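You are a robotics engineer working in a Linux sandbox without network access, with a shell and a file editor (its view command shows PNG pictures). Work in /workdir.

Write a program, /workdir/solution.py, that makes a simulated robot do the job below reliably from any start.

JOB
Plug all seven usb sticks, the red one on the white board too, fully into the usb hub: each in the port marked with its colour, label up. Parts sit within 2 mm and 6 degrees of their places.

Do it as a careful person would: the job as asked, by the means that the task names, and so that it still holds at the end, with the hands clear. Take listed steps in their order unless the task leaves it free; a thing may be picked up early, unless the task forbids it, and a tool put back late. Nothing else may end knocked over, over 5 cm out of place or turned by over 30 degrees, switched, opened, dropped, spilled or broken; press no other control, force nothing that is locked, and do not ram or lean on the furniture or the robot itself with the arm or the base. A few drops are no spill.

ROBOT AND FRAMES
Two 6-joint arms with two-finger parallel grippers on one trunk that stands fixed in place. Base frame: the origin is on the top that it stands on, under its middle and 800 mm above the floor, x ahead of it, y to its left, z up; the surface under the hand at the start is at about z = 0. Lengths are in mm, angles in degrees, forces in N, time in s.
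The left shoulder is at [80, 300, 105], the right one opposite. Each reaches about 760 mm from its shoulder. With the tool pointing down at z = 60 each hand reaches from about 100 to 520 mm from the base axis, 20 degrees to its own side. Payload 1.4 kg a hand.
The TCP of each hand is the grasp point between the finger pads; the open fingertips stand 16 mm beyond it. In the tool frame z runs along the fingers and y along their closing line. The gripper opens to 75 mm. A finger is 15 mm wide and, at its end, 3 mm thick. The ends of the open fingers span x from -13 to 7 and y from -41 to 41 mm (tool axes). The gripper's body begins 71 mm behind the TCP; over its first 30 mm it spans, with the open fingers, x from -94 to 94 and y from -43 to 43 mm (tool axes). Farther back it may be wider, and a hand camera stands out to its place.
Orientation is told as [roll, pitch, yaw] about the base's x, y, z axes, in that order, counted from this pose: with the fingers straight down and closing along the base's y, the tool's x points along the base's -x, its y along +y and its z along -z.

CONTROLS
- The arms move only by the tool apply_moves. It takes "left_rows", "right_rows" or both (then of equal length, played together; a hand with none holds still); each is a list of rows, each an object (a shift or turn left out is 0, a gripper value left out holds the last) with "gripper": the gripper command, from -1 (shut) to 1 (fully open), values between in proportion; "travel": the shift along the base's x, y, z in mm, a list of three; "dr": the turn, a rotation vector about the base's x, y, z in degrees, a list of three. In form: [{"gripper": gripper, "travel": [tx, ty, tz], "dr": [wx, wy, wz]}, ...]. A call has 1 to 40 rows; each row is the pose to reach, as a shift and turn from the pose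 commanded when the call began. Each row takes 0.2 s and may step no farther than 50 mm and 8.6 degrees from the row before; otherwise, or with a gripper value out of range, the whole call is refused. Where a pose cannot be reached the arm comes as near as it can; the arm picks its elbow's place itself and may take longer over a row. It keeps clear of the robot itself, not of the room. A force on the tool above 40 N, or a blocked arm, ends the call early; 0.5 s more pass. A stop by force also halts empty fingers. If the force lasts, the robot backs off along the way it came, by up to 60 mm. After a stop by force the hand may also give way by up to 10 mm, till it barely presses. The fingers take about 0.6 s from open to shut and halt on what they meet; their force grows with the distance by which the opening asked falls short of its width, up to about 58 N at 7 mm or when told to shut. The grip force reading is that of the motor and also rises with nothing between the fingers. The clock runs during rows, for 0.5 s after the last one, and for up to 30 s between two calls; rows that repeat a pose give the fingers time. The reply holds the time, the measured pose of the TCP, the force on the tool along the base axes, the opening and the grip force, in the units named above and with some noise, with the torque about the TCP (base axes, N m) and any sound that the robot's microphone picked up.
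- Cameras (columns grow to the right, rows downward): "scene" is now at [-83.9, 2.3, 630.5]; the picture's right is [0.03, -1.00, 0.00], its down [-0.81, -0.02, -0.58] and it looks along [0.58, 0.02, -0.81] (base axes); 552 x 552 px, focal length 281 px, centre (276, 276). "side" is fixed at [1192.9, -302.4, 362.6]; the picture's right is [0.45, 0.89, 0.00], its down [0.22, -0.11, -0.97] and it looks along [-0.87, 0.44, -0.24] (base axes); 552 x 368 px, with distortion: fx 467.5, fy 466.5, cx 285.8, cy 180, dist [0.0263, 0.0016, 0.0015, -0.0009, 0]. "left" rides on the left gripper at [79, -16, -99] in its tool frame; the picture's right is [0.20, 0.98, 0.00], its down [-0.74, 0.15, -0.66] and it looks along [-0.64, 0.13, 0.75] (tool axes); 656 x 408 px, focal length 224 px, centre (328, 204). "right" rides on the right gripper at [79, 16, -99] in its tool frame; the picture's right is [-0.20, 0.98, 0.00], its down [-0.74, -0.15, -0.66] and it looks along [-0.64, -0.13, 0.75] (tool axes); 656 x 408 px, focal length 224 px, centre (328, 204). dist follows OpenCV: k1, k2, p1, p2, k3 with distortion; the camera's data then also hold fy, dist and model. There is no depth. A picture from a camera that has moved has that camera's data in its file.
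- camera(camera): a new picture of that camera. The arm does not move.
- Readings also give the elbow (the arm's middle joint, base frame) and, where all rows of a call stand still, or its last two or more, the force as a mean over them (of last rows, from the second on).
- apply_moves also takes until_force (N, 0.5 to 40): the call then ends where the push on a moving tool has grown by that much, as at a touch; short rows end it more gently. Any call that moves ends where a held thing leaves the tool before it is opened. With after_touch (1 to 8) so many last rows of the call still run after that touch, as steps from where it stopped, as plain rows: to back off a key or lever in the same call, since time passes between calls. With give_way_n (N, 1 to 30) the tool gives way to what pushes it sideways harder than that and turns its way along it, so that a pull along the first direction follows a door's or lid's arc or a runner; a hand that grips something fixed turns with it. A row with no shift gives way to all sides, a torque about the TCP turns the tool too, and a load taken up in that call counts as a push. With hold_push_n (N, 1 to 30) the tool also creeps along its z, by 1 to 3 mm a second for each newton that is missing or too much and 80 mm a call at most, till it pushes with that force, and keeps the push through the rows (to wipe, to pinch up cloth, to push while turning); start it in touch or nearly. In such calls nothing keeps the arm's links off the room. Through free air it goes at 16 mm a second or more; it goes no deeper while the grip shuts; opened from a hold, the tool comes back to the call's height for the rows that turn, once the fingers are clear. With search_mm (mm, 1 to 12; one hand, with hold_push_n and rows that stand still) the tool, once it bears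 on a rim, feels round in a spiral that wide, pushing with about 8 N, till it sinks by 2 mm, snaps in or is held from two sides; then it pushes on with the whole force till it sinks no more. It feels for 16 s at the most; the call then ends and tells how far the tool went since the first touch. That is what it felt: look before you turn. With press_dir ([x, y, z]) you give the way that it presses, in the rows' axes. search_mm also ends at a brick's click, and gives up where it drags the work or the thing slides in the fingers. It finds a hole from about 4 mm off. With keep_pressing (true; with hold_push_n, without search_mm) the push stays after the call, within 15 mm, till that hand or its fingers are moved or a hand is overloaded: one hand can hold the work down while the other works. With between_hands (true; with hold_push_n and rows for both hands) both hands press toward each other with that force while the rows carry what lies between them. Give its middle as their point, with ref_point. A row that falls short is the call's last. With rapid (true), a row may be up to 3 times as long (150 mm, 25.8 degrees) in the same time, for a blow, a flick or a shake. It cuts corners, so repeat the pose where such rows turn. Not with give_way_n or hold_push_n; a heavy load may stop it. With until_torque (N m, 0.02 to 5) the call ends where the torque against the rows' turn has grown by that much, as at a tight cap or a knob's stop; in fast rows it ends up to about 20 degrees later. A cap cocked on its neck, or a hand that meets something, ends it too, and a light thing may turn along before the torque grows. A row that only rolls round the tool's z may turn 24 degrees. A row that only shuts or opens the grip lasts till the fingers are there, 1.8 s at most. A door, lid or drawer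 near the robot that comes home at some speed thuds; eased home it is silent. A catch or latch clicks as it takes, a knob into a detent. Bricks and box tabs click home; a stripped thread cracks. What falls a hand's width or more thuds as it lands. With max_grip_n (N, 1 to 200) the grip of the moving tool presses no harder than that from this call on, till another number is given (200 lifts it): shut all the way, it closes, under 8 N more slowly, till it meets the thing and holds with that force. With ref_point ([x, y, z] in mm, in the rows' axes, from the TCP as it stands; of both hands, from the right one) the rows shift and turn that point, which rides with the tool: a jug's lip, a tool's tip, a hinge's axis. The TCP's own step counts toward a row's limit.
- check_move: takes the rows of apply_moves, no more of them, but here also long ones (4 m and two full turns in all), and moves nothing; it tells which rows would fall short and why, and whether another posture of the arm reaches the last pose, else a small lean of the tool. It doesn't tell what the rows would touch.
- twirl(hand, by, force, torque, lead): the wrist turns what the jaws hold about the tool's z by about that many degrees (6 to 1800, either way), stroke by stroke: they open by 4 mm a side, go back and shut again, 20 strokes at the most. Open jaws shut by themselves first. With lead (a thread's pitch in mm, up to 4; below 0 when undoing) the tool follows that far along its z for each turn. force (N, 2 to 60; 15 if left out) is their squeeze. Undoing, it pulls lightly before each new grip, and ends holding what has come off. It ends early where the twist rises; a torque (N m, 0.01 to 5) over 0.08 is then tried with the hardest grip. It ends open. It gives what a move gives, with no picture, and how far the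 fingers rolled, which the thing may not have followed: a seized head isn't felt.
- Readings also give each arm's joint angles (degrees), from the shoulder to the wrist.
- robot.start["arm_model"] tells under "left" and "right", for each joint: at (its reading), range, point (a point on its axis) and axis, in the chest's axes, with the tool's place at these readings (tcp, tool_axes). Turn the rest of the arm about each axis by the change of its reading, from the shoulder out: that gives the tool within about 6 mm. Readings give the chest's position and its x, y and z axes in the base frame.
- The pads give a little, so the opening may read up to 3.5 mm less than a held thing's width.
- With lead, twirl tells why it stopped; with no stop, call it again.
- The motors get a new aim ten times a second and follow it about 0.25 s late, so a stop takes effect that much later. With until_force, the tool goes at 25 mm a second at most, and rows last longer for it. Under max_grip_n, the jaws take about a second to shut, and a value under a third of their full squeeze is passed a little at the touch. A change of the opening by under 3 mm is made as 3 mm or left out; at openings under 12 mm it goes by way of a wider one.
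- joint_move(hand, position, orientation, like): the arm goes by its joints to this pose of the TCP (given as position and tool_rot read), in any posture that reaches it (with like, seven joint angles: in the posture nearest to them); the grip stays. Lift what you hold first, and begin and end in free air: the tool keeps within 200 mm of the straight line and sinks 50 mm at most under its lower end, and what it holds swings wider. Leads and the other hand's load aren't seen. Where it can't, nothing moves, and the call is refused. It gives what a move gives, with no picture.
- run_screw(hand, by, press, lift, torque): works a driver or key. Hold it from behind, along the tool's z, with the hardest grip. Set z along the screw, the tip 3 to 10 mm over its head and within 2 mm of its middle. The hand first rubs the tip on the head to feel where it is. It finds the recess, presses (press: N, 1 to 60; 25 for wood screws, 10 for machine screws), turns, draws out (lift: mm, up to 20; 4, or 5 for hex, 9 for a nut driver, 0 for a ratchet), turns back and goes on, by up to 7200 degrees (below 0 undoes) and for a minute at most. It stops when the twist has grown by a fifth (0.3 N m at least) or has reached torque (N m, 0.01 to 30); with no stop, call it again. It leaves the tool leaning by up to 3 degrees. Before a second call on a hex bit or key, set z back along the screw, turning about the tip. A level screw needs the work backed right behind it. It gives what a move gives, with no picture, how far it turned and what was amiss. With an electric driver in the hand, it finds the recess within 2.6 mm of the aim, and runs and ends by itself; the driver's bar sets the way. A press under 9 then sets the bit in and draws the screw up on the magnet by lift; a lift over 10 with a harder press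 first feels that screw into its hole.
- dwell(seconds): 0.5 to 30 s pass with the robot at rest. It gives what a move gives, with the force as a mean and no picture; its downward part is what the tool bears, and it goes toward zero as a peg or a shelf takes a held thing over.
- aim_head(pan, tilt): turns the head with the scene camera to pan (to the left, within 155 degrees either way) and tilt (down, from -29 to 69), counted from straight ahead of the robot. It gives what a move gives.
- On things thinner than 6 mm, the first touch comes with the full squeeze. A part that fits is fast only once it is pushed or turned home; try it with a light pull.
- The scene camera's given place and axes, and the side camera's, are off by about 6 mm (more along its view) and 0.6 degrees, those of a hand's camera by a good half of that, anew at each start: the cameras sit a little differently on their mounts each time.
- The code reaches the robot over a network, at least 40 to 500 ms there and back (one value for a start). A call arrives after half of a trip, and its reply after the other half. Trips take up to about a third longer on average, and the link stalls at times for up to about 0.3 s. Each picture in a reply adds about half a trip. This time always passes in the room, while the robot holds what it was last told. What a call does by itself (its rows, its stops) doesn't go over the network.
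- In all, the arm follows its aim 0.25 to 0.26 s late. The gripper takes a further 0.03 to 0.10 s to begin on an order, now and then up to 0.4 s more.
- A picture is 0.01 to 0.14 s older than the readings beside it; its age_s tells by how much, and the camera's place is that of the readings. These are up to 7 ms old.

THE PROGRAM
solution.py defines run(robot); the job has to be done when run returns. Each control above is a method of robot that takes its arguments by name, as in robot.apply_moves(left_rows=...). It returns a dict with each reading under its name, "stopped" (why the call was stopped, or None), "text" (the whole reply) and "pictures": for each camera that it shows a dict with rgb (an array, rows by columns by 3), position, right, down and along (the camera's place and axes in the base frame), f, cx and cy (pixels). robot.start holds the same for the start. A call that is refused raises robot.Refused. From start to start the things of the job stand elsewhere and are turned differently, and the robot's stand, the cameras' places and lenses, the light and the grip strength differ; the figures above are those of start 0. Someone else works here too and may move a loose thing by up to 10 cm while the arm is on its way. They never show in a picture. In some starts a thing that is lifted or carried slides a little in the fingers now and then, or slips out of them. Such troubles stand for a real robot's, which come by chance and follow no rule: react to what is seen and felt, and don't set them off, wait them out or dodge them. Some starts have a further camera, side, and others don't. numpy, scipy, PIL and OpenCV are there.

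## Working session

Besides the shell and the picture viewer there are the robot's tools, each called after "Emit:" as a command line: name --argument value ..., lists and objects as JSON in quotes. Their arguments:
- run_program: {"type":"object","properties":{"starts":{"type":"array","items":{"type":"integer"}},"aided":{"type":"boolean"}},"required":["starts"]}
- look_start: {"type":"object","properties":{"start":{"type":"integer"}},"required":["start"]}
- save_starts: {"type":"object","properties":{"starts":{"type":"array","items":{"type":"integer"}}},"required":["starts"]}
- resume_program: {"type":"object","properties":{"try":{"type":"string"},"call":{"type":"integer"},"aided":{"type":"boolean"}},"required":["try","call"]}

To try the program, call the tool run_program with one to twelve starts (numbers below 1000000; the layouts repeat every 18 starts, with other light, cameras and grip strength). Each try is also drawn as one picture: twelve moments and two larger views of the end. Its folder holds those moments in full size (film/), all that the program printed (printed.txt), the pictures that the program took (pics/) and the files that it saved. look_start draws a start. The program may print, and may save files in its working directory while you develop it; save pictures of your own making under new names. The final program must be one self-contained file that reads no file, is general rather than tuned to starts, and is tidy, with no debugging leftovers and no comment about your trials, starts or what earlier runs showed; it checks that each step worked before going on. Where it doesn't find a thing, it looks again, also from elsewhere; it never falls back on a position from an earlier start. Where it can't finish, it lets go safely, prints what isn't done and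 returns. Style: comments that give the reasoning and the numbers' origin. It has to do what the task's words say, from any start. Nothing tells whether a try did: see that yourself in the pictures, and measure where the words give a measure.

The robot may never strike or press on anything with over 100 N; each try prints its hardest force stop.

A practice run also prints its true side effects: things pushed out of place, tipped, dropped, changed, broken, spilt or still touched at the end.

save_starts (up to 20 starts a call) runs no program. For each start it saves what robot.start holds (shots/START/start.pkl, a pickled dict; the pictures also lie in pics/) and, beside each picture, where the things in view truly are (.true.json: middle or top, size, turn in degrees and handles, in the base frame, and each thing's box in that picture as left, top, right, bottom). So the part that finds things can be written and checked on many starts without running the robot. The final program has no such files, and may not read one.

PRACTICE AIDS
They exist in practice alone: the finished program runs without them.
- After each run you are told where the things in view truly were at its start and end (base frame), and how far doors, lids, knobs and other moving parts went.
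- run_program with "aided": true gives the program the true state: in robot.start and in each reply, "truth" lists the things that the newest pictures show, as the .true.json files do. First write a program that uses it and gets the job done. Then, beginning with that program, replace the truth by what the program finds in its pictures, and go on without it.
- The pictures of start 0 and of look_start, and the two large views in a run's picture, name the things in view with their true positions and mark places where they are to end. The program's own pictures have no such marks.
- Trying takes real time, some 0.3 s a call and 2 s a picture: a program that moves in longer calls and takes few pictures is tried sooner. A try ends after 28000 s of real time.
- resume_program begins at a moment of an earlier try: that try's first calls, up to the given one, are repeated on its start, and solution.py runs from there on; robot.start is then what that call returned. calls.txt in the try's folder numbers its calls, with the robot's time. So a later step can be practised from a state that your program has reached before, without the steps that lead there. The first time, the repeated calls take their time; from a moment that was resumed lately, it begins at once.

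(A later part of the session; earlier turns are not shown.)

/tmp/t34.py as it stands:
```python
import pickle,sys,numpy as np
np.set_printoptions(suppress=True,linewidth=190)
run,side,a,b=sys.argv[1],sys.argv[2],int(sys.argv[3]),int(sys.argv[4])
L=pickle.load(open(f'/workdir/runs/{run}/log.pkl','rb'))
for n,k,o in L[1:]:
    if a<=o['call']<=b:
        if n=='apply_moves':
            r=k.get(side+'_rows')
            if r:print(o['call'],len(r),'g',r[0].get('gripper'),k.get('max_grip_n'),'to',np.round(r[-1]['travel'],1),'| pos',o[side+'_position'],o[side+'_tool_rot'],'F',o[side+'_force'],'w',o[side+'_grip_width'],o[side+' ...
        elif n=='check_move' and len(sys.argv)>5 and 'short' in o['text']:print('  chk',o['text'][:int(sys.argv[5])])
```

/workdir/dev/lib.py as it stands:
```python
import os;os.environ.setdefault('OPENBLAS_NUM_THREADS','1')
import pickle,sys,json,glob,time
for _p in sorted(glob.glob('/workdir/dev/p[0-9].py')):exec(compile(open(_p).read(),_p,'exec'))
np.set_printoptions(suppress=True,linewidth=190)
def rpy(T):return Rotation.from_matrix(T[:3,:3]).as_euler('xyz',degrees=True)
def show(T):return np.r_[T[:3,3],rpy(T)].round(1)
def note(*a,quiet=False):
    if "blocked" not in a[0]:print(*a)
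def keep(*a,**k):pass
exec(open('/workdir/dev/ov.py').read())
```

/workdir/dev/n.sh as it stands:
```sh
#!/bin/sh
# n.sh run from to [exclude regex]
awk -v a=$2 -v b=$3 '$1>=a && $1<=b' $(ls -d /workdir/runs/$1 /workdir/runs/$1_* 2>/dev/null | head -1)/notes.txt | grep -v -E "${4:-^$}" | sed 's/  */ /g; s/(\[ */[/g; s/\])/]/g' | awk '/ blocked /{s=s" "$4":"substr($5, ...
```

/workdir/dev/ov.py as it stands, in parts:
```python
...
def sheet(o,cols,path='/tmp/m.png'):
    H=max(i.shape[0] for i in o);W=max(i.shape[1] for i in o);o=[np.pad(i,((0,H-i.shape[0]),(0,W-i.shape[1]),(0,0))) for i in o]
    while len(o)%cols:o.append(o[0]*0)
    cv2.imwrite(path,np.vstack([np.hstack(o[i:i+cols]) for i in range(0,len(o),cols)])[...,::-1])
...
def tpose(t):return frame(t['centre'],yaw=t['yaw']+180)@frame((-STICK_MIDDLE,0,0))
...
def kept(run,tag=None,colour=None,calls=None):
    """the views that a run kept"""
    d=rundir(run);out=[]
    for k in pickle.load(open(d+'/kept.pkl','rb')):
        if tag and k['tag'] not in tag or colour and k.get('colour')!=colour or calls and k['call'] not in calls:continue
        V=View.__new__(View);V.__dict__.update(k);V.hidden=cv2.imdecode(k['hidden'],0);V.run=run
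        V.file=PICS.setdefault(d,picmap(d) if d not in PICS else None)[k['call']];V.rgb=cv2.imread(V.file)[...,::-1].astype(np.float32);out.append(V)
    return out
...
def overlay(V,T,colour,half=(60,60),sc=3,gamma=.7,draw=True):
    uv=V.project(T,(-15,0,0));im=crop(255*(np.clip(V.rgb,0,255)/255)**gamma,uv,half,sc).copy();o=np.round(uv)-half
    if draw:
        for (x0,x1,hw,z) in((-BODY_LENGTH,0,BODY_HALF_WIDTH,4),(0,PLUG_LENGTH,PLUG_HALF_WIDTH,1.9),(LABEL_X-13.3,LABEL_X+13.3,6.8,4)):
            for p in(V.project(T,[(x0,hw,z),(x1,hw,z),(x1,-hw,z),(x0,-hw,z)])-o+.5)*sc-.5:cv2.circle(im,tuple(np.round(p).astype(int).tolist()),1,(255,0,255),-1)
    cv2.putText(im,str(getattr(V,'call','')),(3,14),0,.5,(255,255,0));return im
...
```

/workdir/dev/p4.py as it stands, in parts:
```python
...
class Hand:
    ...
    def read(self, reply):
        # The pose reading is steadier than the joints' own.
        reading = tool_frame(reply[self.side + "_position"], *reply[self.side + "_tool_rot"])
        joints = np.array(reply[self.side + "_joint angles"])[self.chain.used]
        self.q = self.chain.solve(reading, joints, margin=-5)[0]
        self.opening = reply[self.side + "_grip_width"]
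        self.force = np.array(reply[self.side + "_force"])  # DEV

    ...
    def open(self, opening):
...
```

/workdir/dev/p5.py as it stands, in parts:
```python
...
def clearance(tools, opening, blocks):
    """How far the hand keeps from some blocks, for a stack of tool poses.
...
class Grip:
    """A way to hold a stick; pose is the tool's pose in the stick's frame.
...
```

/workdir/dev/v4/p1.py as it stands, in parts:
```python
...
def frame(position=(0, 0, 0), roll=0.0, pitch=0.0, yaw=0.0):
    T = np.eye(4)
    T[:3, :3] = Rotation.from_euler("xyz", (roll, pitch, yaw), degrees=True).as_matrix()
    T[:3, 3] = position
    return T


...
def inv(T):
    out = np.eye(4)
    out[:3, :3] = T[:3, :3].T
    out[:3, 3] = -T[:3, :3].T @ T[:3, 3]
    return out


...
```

```bash
cd /workdir; for s in 146 164 128 140 145 163; do echo $s; python3 - $s <<'E'
import pickle,sys,numpy as np,re
np.set_printoptions(suppress=True,linewidth=190)
run='runs/027_start'+sys.argv[1]
L=pickle.load(open(run+'/log.pkl','rb'))
calls=[int(l.split()[0]) for l in open(run+'/notes.txt') if 'pushed' in l]
for n,k,o in L[1:]:
    if n=='apply_moves' and o['call'] in calls:
        print(o['call'],len(k['left_rows']),o['left_position'],o['left_tool_rot'],o['left_joint angles'],o['left_grip_width'],[l[:80] for l in o['text'].split('\n') if 'leant' in l or 'sound' in l or 'click' in l])
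E
done; python3 - <<'E'
exec(open('/workdir/dev/lib.py').read())
for half in (160,163,166):
  hub=(frame((25.5,0,0)),(25.5,half,46),0)
  for g in ((6,-31),(0,-31),(6,-33.5),(0,-33.5),(6,-36),(0,-36),(6,-38.5),(6,-41)):
    print(half,g,[round(float(clearance(frame((d-13.5,138,23))@Grip(0,*g).pose,20,[hub])),1) for d in (7,10,13.5)],end=';')
  print()
E
python3 /tmp/t34.py 027_start158 left 86 122 | cut -c1-200 | sed 's/| pos.*F/F/' | sed 's/  */ /g'
```

```text
146
104 26 [169.3, 318.2, 31.2] [-33.9, 6.8, -1.6] [-32.5, 1.1, 0.0, 136.1, 68.3, 66.0, -37.4] 20.0 []
105 26 [169.8, 318.4, 31.1] [-33.9, 6.6, -1.3] [-32.6, 1.1, 0.0, 136.1, 68.2, 65.8, -37.5] 20.0 []
120 27 [168.8, 318.8, 33.1] [-38.7, 9.3, -3.5] [-33.5, 6.8, 0.0, 133.5, 71.4, 64.9, -40.9] 19.2 []
135 27 [168.7, 318.1, 32.4] [-41.0, 9.2, -3.9] [-34.5, 8.7, 0.0, 133.1, 72.2, 63.9, -43.0] 19.0 []
151 27 [168.2, 318.5, 33.0] [-38.6, 9.6, -3.6] [-33.3, 6.8, 0.0, 133.6, 71.5, 65.1, -40.7] 19.2 []
166 27 [168.6, 318.3, 32.7] [-41.0, 9.2, -4.0] [-34.4, 8.7, 0.0, 133.0, 72.2, 64.0, -42.9] 19.0 []
181 27 [168.5, 318.2, 32.3] [-44.4, 8.8, -4.3] [-36.0, 11.4, 0.0, 132.4, 73.4, 62.4, -46.1] 18.5 []
196 27 [168.7, 318.6, 32.6] [-38.7, 9.3, -3.5] [-33.5, 6.9, 0.0, 133.5, 71.4, 64.9, -40.9] 19.5 []
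164
102 25 [171.8, 318.2, 33.2] [-34.1, 7.0, 0.0] [-32.9, 1.2, 0.0, 135.6, 68.5, 65.5, -36.4] 19.8 []
117 27 [171.3, 319.8, 33.1] [-36.0, 9.2, -2.7] [-32.3, 5.0, 0.0, 133.7, 70.2, 66.0, -38.3] 20.0 []
133 27 [170.8, 319.9, 32.4] [-39.0, 8.5, -3.1] [-34.0, 7.0, 0.0, 133.3, 71.2, 64.4, -41.4] 19.8 []
148 27 [173.0, 317.7, 30.7] [-44.4, 3.7, 0.3] [-39.3, 8.0, 0.0, 134.7, 71.1, 59.0, -47.2] 18.6 []
128
117 26 [171.7, 318.8, 32.5] [-33.7, 6.3, -0.7] [-32.8, 0.7, 0.0, 135.9, 68.2, 65.6, -37.0] 19.9 []
132 27 [170.6, 319.3, 33.1] [-38.7, 8.7, -3.1] [-33.7, 6.7, 0.0, 133.4, 71.2, 64.6, -41.0] 19.6 []
140
105 25 [173.4, 321.7, 30.5] [-30.7, 4.1, -1.7] [-31.7, -2.1, 0.0, 136.8, 66.4, 66.9, -36.6] 19.8 []
145
103 25 [170.0, 329.5, 28.5] [-29.0, -4.4, -4.8] [-35.7, -8.1, 0.0, 139.9, 65.0, 65.7, -45.3] 19.7 []
163
102 25 [170.6, 329.3, 26.7] [-28.8, -4.0, -5.2] [-35.0, -7.7, 0.0, 140.0, 64.4, 65.9, -44.8] 19.7 []
160 (6, -31) [0.8, 0.5, -1.3];160 (0, -31) [4.5, 2.6, 0.6];160 (6, -33.5) [1.2, 1.0, -0.8];160 (0, -33.5) [4.9, 3.2, 1.1];160 (6, -36) [1.7, 1.1, -0.5];160 (0, -36) [5.3, 3.8, 1.6];160 (6, -38.5) [2.1, 1.1, -0.2];160 (6, -41) [2.4, 1.1, 0.1];
163 (6, -31) [-0.8, -2.3, -2.5];163 (0, -31) [2.1, 0.8, -0.6];163 (6, -33.5) [-0.1, -2.0, -2.4];163 (0, -33.5) [2.3, 0.8, 0.1];163 (6, -36) [0.5, -1.5, -2.4];163 (0, -36) [3.0, 1.1, 0.4];163 (6, -38.5) [0.7, -1.1, -2.4];163 (6, -41) [0.7, -0.7, -2.4];
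166 (6, -31) [-2.1, -2.3, -5.0];166 (0, -31) [1.6, 0.8, -1.8];166 (6, -33.5) [-2.8, -3.1, -5.0];166 (0, -33.5) [0.7, -0.1, -2.7];166 (6, -36) [-2.5, -2.5, -4.5];166 (0, -36) [0.7, -0.1, -2.3];166 (6, -38.5) [-2.0, -2.3, -4.1];166 (6, -41) [-1.5, -2.3, -3.7];
87 9 g None None to [ 6.3 -11.2 -20.8] F [0.2, -0.6, 0.0] w 29.6 0.0 
88 1 g -1.0 5 to [0. 0. 0.] F [1.0, 0.7, 1.1] w 20.8 5.4 
89 1 g -1.0 15 to [0. 0. 0.] F [1.0, -0.1, 0.2] w 20.4 13.5 
90 1 g -1.0 200 to [0. 0. 0.] F [0.1, 0.0, -0.2] w 20.0 49.5 
91 3 g None None to [ 0.1 -1.1 14.9] F [0.6, 0.7, -3.2] w 20.0 49.5 
92 40 g None None to [ 32.8 362.8 22.4] F [2.2, 0.6, 0.9] w 19.2 47.5 
93 9 g None None to [-77.8 -72.3 -1.6] F [0.0, 1.1, -0.3] w 19.2 45.6 
94 2 g None None to [ 0.1 1.1 -19.3] F [-0.1, 0.7, 0.9] w 19.2 45.4 
96 5 g None None to [ -3.1 6.9 -40.8] F [0.6, 0.1, 0.7] w 19.2 45.5 
97 6 g None None to [3. 2. 0.1] F [0.9, 1.1, -0.3] w 19.2 45.4 
98 10 g None None to [17.8 2.4 -3.4] F [-5.4, -0.3, -0.4] w 19.2 45.5 
100 36 g None None to [ 7.1 -4.1 -2.2] F [-4.7, 1.5, -3.0] w 19.2 45.2 
102 8 g None None to [-26.1 -3.6 5.5] F [0.8, -0.2, -0.4] w 19.2 45.2 
103 6 g None None to [ 1.4 4.9 -0.8] F [-0.8, 0.1, 0.4] w 19.2 45.1 
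104 10 g None None to [18.3 2.3 -3.4] F [-2.1, 3.2, 0.0] w 19.2 45.3 
106 40 g None None to [ -1.6 -10.9 -4.2] F [1.0, 1.7, -0.4] w 18.8 45.4 
107 11 g None None to [8.6 7. 1.8] F [-5.3, -1.1, -0.4] w 18.8 44.9 
109 8 g None None to [-26.1 -3.6 5.4] F [-1.8, -1.0, -0.8] w 18.8 45.4 
110 6 g None None to [ 1.4 4.9 -0.8] F [-0.9, -1.4, -0.7] w 18.4 43.0 
111 10 g None None to [17.7 2.3 -3.1] F [-1.7, 0.9, -1.0] w 18.4 42.3 
113 40 g None None to [ -0.8 -10.4 -4. ] F [-1.8, 1.8, 1.4] w 18.4 42.2 
114 26 g None None to [6.8 7.2 3. ] F [-5.5, 1.2, -0.5] w 18.0 41.4 
116 8 g None None to [-26.1 -3.9 5.2] F [0.3, 0.1, 0.9] w 18.0 41.1 REACH
117 6 g None None to [-0.2 4.9 1.1] F [0.5, -0.1, -0.2] w 18.0 41.2 
118 6 g None None to [-1.3 -0.4 -0.8] F [-0.3, -0.2, -0.4] w 18.0 40.7 
119 10 g None None to [18. 2.5 -3.1] F [-2.2, 0.6, -0.3] w 18.0 40.7 
121 40 g None None to [ 2. -10.5 -1.7] F [-1.7, 0.6, -0.1] w 18.0 39.7 
122 40 g None None to [ 5.1 7.3 -0.3] F [0.1, 0.8, 0.0] w 7.6 51.9 stopped in row 29 (left hand): 
```

```bash
cd /workdir; dev/n.sh 027_start158 160 300 "hub"; python3 - <<'E'
exec(open('/workdir/dev/lib.py').read())
K=pickle.load(open('runs/027_start158/kept.pkl','rb'))
for k in K:
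    if k['call']>160 and k['truth']:
        t=[x for x in k['truth'] if x['name']=='usb stick' and np.linalg.norm(np.array(x['centre'][:2])-(402,29))<20]
        if t: print(k['call'],k['tag'],t[0]);break
E
cat dev/ov.py; python3 /tmp/t34.py 027_start158 left 155 163 | cut -c1-220| sed 's/  */ /g'
```

```text
 161 526 !! red left (0, 6, -33.5) red stopped in row 17 (left hand): the held thing left the tool; the commanded pose is now the measured one
 BLOCKED  red:l(0,-14,31) red:l(0,-7,31)
 163 529 plan [('left', (0, -8, 0), [-126.0, 45.0], ('left', (0, 0, -36), 'red')]
 165 534 !! lost red it is not where it seemed to be
 193 622 leads red [(0.38, 411.0, 48.0, 60), (0.11, 383.0, -29.0, -96), (0.06, 378.0, 24.0, 171)]
 193 622 plan [('left', (0, -8, 0), [-126.0, 45.0], ('left', (0, 0, -36), 'red')]
 196 646 spot red 0.66 [ -5. -15. -1.] 0 ((-0.0), (0.67), 'red', 0.57)
 196 646 !! lost red it is not where it seemed to be
 BLOCKED  red:l(0,-21,24,
 197 656 plan [('right', (180, -28, 0), [-154.0, -90.0], ('left', (0, -8, 0), [-126.0, 45.0], ('left', (0, 0, -36), 'red')]
 200 664 spot red 0.57 [21. 55. 1.] 156 ((-0.0), (0.72), 'red', 0.71)
 200 664 !! lost red it is not where it seemed to be
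 228 756 leads red [(0.65, 411.0, 48.0, 60), (0.18, 388.0, 9.0, -120), (0.0, 307.0, 452.0, 99)]
 228 756 plan [('left', (0, -8, 0), [-126.0, 45.0], ('left', (0, 0, -36), 'red')]
 231 781 spot red 0.67 [ -4. -14. -0.] 0 ((-0.0), (0.68), 'red', 0.57)
 231 781 !! lost red it is not where it seemed to be
165 spot {'name': 'usb stick', 'centre': [402.0, 29.0, 4.0], 'size': [57.0, 20.0, 9.0], 'yaw': -120.0, 'tilt': 180, 'foot_top_z': [0.0, 9.0]}
def crop(im,uv,half=(80,70),sc=3):
    u,v=np.round(uv).astype(int);i=cv2.copyMakeBorder(np.clip(im,0,255).astype(np.uint8),200,200,200,200,0)
    return cv2.resize(i[v+200-half[1]:v+200+half[1],u+200-half[0]:u+200+half[0]],None,fx=sc,fy=sc,interpolation=cv2.INTER_CUBIC)
def sheet(o,cols,path='/tmp/m.png'):
    H=max(i.shape[0] for i in o);W=max(i.shape[1] for i in o);o=[np.pad(i,((0,H-i.shape[0]),(0,W-i.shape[1]),(0,0))) for i in o]
    while len(o)%cols:o.append(o[0]*0)
    cv2.imwrite(path,np.vstack([np.hstack(o[i:i+cols]) for i in range(0,len(o),cols)])[...,::-1])
class Replay:
    """stands in for the robot when going through a log"""
    def __init__(s,L):s.start=L[0][2];s.pic=None
    def camera(s,camera):return s.pic
def views(run,tags=None):
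    if '_' not in run:run+='_*'
    """yields (tag,hand,view) for every hand picture, with the calibration redone"""
    L=pickle.load(open(glob.glob(f'/workdir/runs/{run}/log.pkl')[0],'rb'));rb=Replay(L);hands=[Hand(rb,s) for s in('left','right')]
    p=rb.start['pictures']['scene'];hub=HubSurvey(hands,*find_hub(View(p,camera_pose(p))));out=[];n0={}
    for n,k,o in L[1:]:
        if 'left_position' in o:
            for h in hands:h.read(o)
        if n.startswith('camera') and k['camera']!='scene':
            h=hands[k['camera']=='right'];rb.pic=o;V=h.look();V.tool=h.pose;V.opening=h.opening;V.cam=h.camera_in_tool();V.q=h.q;V.side=h.side
            if n.endswith(':cal'):hub.sight(h,V,20 if h.side in n0 else 35);n0[h.side]=1
            else:out.append((n[7:],V))
    return out,hub,hands
def loadD():
    D=pickle.load(open('/tmp/D.pkl','rb'))
    def mk(d):
        V=View.__new__(View);V.__dict__.update(d);V.rgb=V.rgb.astype(np.float32);return V
    for s in D:D[s]['views']=[mk(d) for d in D[s]['views']];D[s]['scene']=mk(D[s]['scene'])
    return D
def tpose(t):return frame(t['centre'],yaw=t['yaw']+180)@frame((-STICK_MIDDLE,0,0))
def rundir(run):
    return glob.glob('/workdir/runs/'+(run if '_' in run else run+'_*'))[0]
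def kept(run,tag=None,colour=None,calls=None):
    """the views that a run kept"""
    d=rundir(run);out=[]
    for k in pickle.load(open(d+'/kept.pkl','rb')):
        if tag and k['tag'] not in tag or colour and k.get('colour')!=colour or calls and k['call'] not in calls:continue
        V=View.__new__(View);V.__dict__.update(k);V.hidden=cv2.imdecode(k['hidden'],0);V.run=run
        V.file=PICS.setdefault(d,picmap(d) if d not in PICS else None)[k['call']];V.rgb=cv2.imread(V.file)[...,::-1].astype(np.float32);out.append(V)
    return out
PICS={}
def picmap(d):
    L=pickle.load(open(d+'/log.pkl','rb'));calls=[o['call'] for n,k,o in L if n=='camera']
    files=sorted((f for f in glob.glob(d+'/pics/*.png') if not os.path.basename(f).startswith('000_')),key=lambda f:int(os.path.basename(f).split('_')[0]))
    return dict(zip(calls,files))
def overlay(V,T,colour,half=(60,60),sc=3,gamma=.7,draw=True):
    uv=V.project(T,(-15,0,0));im=crop(255*(np.clip(V.rgb,0,255)/255)**gamma,uv,half,sc).copy();o=np.round(uv)-half
    if draw:
        for (x0,x1,hw,z) in((-BODY_LENGTH,0,BODY_HALF_WIDTH,4),(0,PLUG_LENGTH,PLUG_HALF_WIDTH,1.9),(LABEL_X-13.3,LABEL_X+13.3,6.8,4)):
            for p in(V.project(T,[(x0,hw,z),(x1,hw,z),(x1,-hw,z),(x0,-hw,z)])-o+.5)*sc-.5:cv2.circle(im,tuple(np.round(p).astype(int).tolist()),1,(255,0,255),-1)
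    cv2.putText(im,str(getattr(V,'call','')),(3,14),0,.5,(255,255,0));return im
def near_truth(V,S):
    t=[x for x in V.truth or [] if x['name']=='usb stick'];return min(t,key=lambda x:np.linalg.norm(x['centre']-middle_of(S))) if t else None
def calviews(run):
    """the calibration views of a run, per hand, as (hand, [views])"""
    d=rundir(run);L=pickle.load(open(d+'/log.pkl','rb'));rb=Replay(L);hands=[Hand(rb,s) for s in('left','right')];pm=picmap(d);out={h:[] for h in hands};scenes=[]
    for n,k,o in L[1:]:
        if 'left_position' in o:
            for h in hands:h.read(o)
        if n=='camera':
            o['pictures'][k['camera']]['rgb']=cv2.imread(pm[o['call']])[...,::-1]
            if k['camera']=='scene':
                p=o['pictures']['scene'];scenes.append(View(p,camera_pose(p)))
                if out[hands[1]]:break
            else:
                h=hands[k['camera']=='right'];rb.pic=o;V=h.look();V.q=h.q;V.reply=o;V.opening=h.opening;out[h].append(V)
    return out,scenes[0],rb
155 1 g -1.0 5 to [0. 0. 0.] | pos [201.8, 64.1, 59.2] [-33.9, 5.3, 40.9] F [0.3, 0.5, 0.2] w 20.8 6.4 
156 1 g -1.0 13 to [0. 0. 0.] | pos [201.9, 64.3, 59.2] [-33.9, 5.3, 41.0] F [-0.3, -0.6, -0.2] w 20.4 13.4 
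157 1 g -1.0 20 to [0. 0. 0.] | pos [201.9, 64.3, 59.2] [-33.9, 5.3, 41.0] F [-0.8, -0.1, -0.8] w 20.0 19.7 
158 1 g -1.0 27 to [0. 0. 0.] | pos [201.9, 64.2, 59.2] [-33.9, 5.3, 41.0] F [-0.3, 0.8, -0.5] w 20.0 25.4 
159 1 g -1.0 36 to [0. 0. 0.] | pos [201.9, 64.3, 59.2] [-33.9, 5.3, 41.0] F [0.1, -0.1, 0.2] w 20.0 30.8 
160 3 g None None to [-0.1 -0.3 16.1] | pos [201.2, 65.2, 73.0] [-33.6, 5.3, 41.0] F [0.7, 0.3, -1.6] w 20.0 30.6 
161 40 g None None to [ 55.2 360.9 21.3] | pos [333.9, 66.6, 113.2] [-4.7, -1.2, 38.7] F [-1.2, 0.3, -0.3] w 0.0 0.1 stopped in row 17 (left hand): 
162 1 g -0.28 None to [0. 0. 0.] | pos [334.0, 66.9, 113.3] [-4.7, -1.2, 38.8] F [0.4, -1.1, 1.1] w 27.2 0.1 
163 4 g None None to [-2. 1.2 23.9] | pos [332.1, 67.8, 134.6] [-4.5, -1.1, 38.7] F [-1.7, 0.3, -1.0] w 27.2 0.1 
```

```bash
cd /workdir; cat > /tmp/t41.py <<'E'
import pickle,sys,numpy as np,glob
np.set_printoptions(suppress=True,linewidth=190)
tot=0
for d in sorted(glob.glob('runs/02[2467]_*')+glob.glob('runs/019_*')+glob.glob('runs/018_*')):
    L=pickle.load(open(d+'/log.pkl','rb'));w={};n_=0;ev=[]
    for n,k,o in L[1:]:
        if n!='apply_moves':continue
        s='left' if 'left_rows' in k else 'right';r=k[s+'_rows'];W,F=o[s+'_grip_width'],o[s+'_grasp_force']
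        if s in w and 'gripper' not in r[0] and w[s][1]>20:
            if len(r)>15 and np.linalg.norm(r[-1]['travel'])>60:n_+=1
            if abs(W-w[s][0])>.55 or 'left the tool' in (o['stopped'] or ''):ev.append((o['call'],s[0],len(r),round(np.linalg.norm(r[-1]['travel'])),w[s],W,(o['stopped'] or '')[8:17]))
        w[s]=(W,F)
    tot+=n_
    print(d[5:],n_,ev)
print(tot)
E
python3 /tmp/t41.py; grep -l "True)" runs/02[67]*/notes.txt; grep -h "True)" runs/02[67]*/notes.txt | cut -c1-150
```

```text
018_start0 8 []
019_start1 9 []
019_start11 11 [(320, 'r', 36, 377, (18.5, 56.2), 0.0, 'in row 21')]
019_start4 8 []
019_start5 18 []
022_start109 10 []
022_start110 8 []
022_start113 11 []
022_start114 8 []
022_start117 6 []
022_start119 4 []
022_start120 9 []
022_start121 7 []
024_start128 13 [(456, 'l', 40, 11, (17.7, 50.3), 7.4, '')]
024_start135 10 []
024_start137 15 []
024_start139 17 []
024_start142 11 []
024_start143 12 []
026_start129 12 [(217, 'l', 5, 41, (18.6, 47.0), 0.0, 'in row 5 ')]
026_start133 13 [(125, 'l', 3, 16, (55.7, 47.8), 57.0, '')]
026_start134 14 []
026_start136 9 []
026_start140 14 [(105, 'l', 27, 20, (19.5, 31.0), 0.3, 'in row 11')]
026_start141 13 []
026_start146 10 [(120, 'l', 13, 269, (19.0, 30.9), 0.0, 'in row 7 ')]
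026_start157 13 []
027_start128 2 []
027_start140 2 []
027_start145 2 []
027_start146 2 []
027_start158 4 [(92, 'l', 40, 365, (20.0, 49.5), 19.2, ''), (122, 'l', 40, 9, (18.0, 39.7), 7.6, 'in row 29'), (161, 'l', 40, 366, (20.0, 30.6), 0.0, 'in row 17')]
027_start163 2 []
027_start164 2 []
309
runs/026_start134/notes.txt
  91   343   load red 0.59 ((0.52), True) ((0.52), ([ 0.7,  0.5, -2.8,  2.5, -0.7, -1.3]))
```

```bash
cd /workdir
grep -h -E " to (red|white|green|orange|black|yellow|blue)$" runs/02[2467]_*/notes.txt | awk '{$1="";$2="";$3="";print}' | sed 's/ to .*//' | sort | uniq -c | sort -rn | head -30; python3 - <<'E'
exec(open('/workdir/dev/lib.py').read())
o=[]
for run,calls in (('027_start158',(165,196,200)),):
    for V in kept(run,tag=('spot',),calls=calls):
        t=[x for x in V.truth if x['name']=='usb stick' and x.get('tilt')==180][0]
        o.append(overlay(V,inv(V.pose)@tpose(t),'red',half=(50,45),sc=4,draw=False))
sheet(o,3)
E
sed -n 1,118p dev/p2.py
```

```text
     57    left (0, -8, 0)
     53    right (0, -8, 0)
     11    left (0, 6, 0)
      5    left (0, -28, 0)
      5    left (0, -21, 24, 8)
      5    left (0, -14, 24)
      4    left (0, 6, -33.5)
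      4    left (0, -18, 0)
      3    left (0, 6, -42)
      2    right (0, -18, 0)
      2    left (0, 6, -31)
      2    left (0, 0, -31)
      2    left (0, -7, 16)
      1    right (0, 6, 0)
      1    right (0, -36, 0)
      1    right (0, -28, 0)
      1    left (0, 6, -46)
      1    left (0, 6, -43.5)
      1    left (0, 6, -38)
      1    left (0, 0, -37)
      1    left (0, -36, 0)
# ---------------------------------------------------------------------------- pictures

BLUR = 0.6  # px; the width of an edge in a sharp picture
HUE_GAIN = 2.2


def camera_pose(picture):
    T = frame(picture["position"])
    axes = np.c_[picture["right"], picture["down"], picture["along"]]
    T[:3, :3] = Rotation.from_matrix(axes).as_matrix()
    return T


class View:
    """A picture, the pose of its camera and the pixels that the gripper covers."""

    def __init__(self, picture, pose):
        self.rgb = np.asarray(picture["rgb"], np.float32)
        self.f = picture["f"]
        self.centre = np.array([picture["cx"], picture["cy"]]) - 0.5
        self.pose = pose
        self.hidden = np.zeros(self.rgb.shape[:2], np.uint8)

    def project(self, T, points):
        """Pixels of points in a frame whose pose in the camera's frame is T."""
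        q = carry(T, points)
        return q[..., :2] / np.maximum(q[..., 2:], 5.0) * self.f + self.centre

    def pixels(self, points):
        return self.project(inv(self.pose), points)

    def rays(self, box):
        u, v = np.meshgrid(np.arange(box[0], box[2]), np.arange(box[1], box[3]))
        return np.stack([(u - self.centre[0]) / self.f, (v - self.centre[1]) / self.f,
                         np.ones(u.shape)], -1)

    def box_round(self, uv, margin=0):
        """The box round some pixels, cut to the picture, or None if little of it is left."""
        low = np.maximum(np.floor(uv.min(0)) - margin, 0).astype(int)
        high = np.minimum(np.ceil(uv.max(0)) + margin + 1, self.hidden.shape[::-1]).astype(int)
        return (*low, *high) if (high - low).min() > 4 else None

    def hide(self, T, corners, margin):
        hull = outline_of(self.project(T, corners))
        cv2.fillConvexPoly(self.hidden, hull, 1)
        cv2.polylines(self.hidden, [hull], True, 1, 2 * margin)

    def flatten(self, z, x_range, y_range, step, blind=()):
        """The picture laid onto a level plane (rows along x), and where that is valid.

        blind holds the corners of things that are to be left out.
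        """
        x, y = np.meshgrid(np.arange(*x_range, step), np.arange(*y_range, step), indexing="ij")
        uv = self.pixels(np.stack([x, y, np.full(x.shape, z)], -1)).astype(np.float32)
        valid = 1 - self.hidden
        for corners in blind:
            cv2.fillConvexPoly(valid, outline_of(self.pixels(corners)), 0)
        image = cv2.remap(self.rgb, uv, None, cv2.INTER_LINEAR, borderMode=cv2.BORDER_REPLICATE)
        return image, cv2.remap(valid, uv, None, cv2.INTER_NEAREST) > 0


def outline_of(uv):
    return cv2.convexHull(np.round(uv).astype(np.int32))


def cut(image, box):
    return image[box[1]:box[3], box[0]:box[2]]


def on_plane(T, rays, axis, level):
    """Where rays meet a plane of the frame whose pose in the camera's frame is T."""
    back = inv(T)
    d = rays @ back[:3, :3].T
    reach = (level - back[axis, 3]) / np.where(np.abs(d[..., axis]) < 1e-4, 1e-4, d[..., axis])
    return back[:3, 3] + d * np.abs(reach)[..., None]


def cover(distance, blur):
    """How much of each pixel a shape covers, given the signed distance from its outline."""
    slope = np.hypot(*np.gradient(distance))
    return ndtr(-distance / (np.maximum(slope, 1e-3) * blur))


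def band(x, half, blur):
    return ndtr((half - x) / blur) - ndtr((-half - x) / blur)


def rounded_box(x, y, half_x, half_y, radius):
    qx, qy = np.abs(x) - half_x + radius, np.abs(y) - half_y + radius
    return np.hypot(np.maximum(qx, 0), np.maximum(qy, 0)) + np.minimum(np.maximum(qx, qy), 0) - radius


def high_pass(image, mask, sigma):
    """The image less its local mean over the mask: shading and soft shadows drop out."""
    weight = mask.astype(np.float32)[..., None]
    sums = cv2.GaussianBlur(np.dstack([image * weight, weight]), (0, 0), sigma)
    return (image - sums[..., :-1] / (sums[..., -1:] + 1e-6)) * weight


def contrast(image, mask, sigma):
    """Local colour ratios, which are the same in light and in shade; hue counts more than brightness."""
    logs = np.log(np.asarray(image, np.float32) + 25)
    return high_pass(HUE_GAIN * logs - (HUE_GAIN - 1) * logs.mean(-1, keepdims=True), mask, sigma)


def likeness(image, mask, template, weights):
    """How like the template each place of the image is: 1 for the same, 0 for unrelated.

    Unlike a correlation, this also asks for the right strength of contrast. A place that is
    mostly hidden scores low.
    """
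    energy = (template ** 2).sum(-1) * weights
    product = cv2.matchTemplate(image, template * weights[..., None], cv2.TM_CCORR)
    energies = cv2.matchTemplate(np.dstack([(image ** 2).sum(-1), mask.astype(np.float32)]),
                                 np.dstack([weights, energy]), cv2.TM_CCORR)
    return 2 * product / np.maximum(energies, 1.5 * energy.sum() + 1e-3)
```

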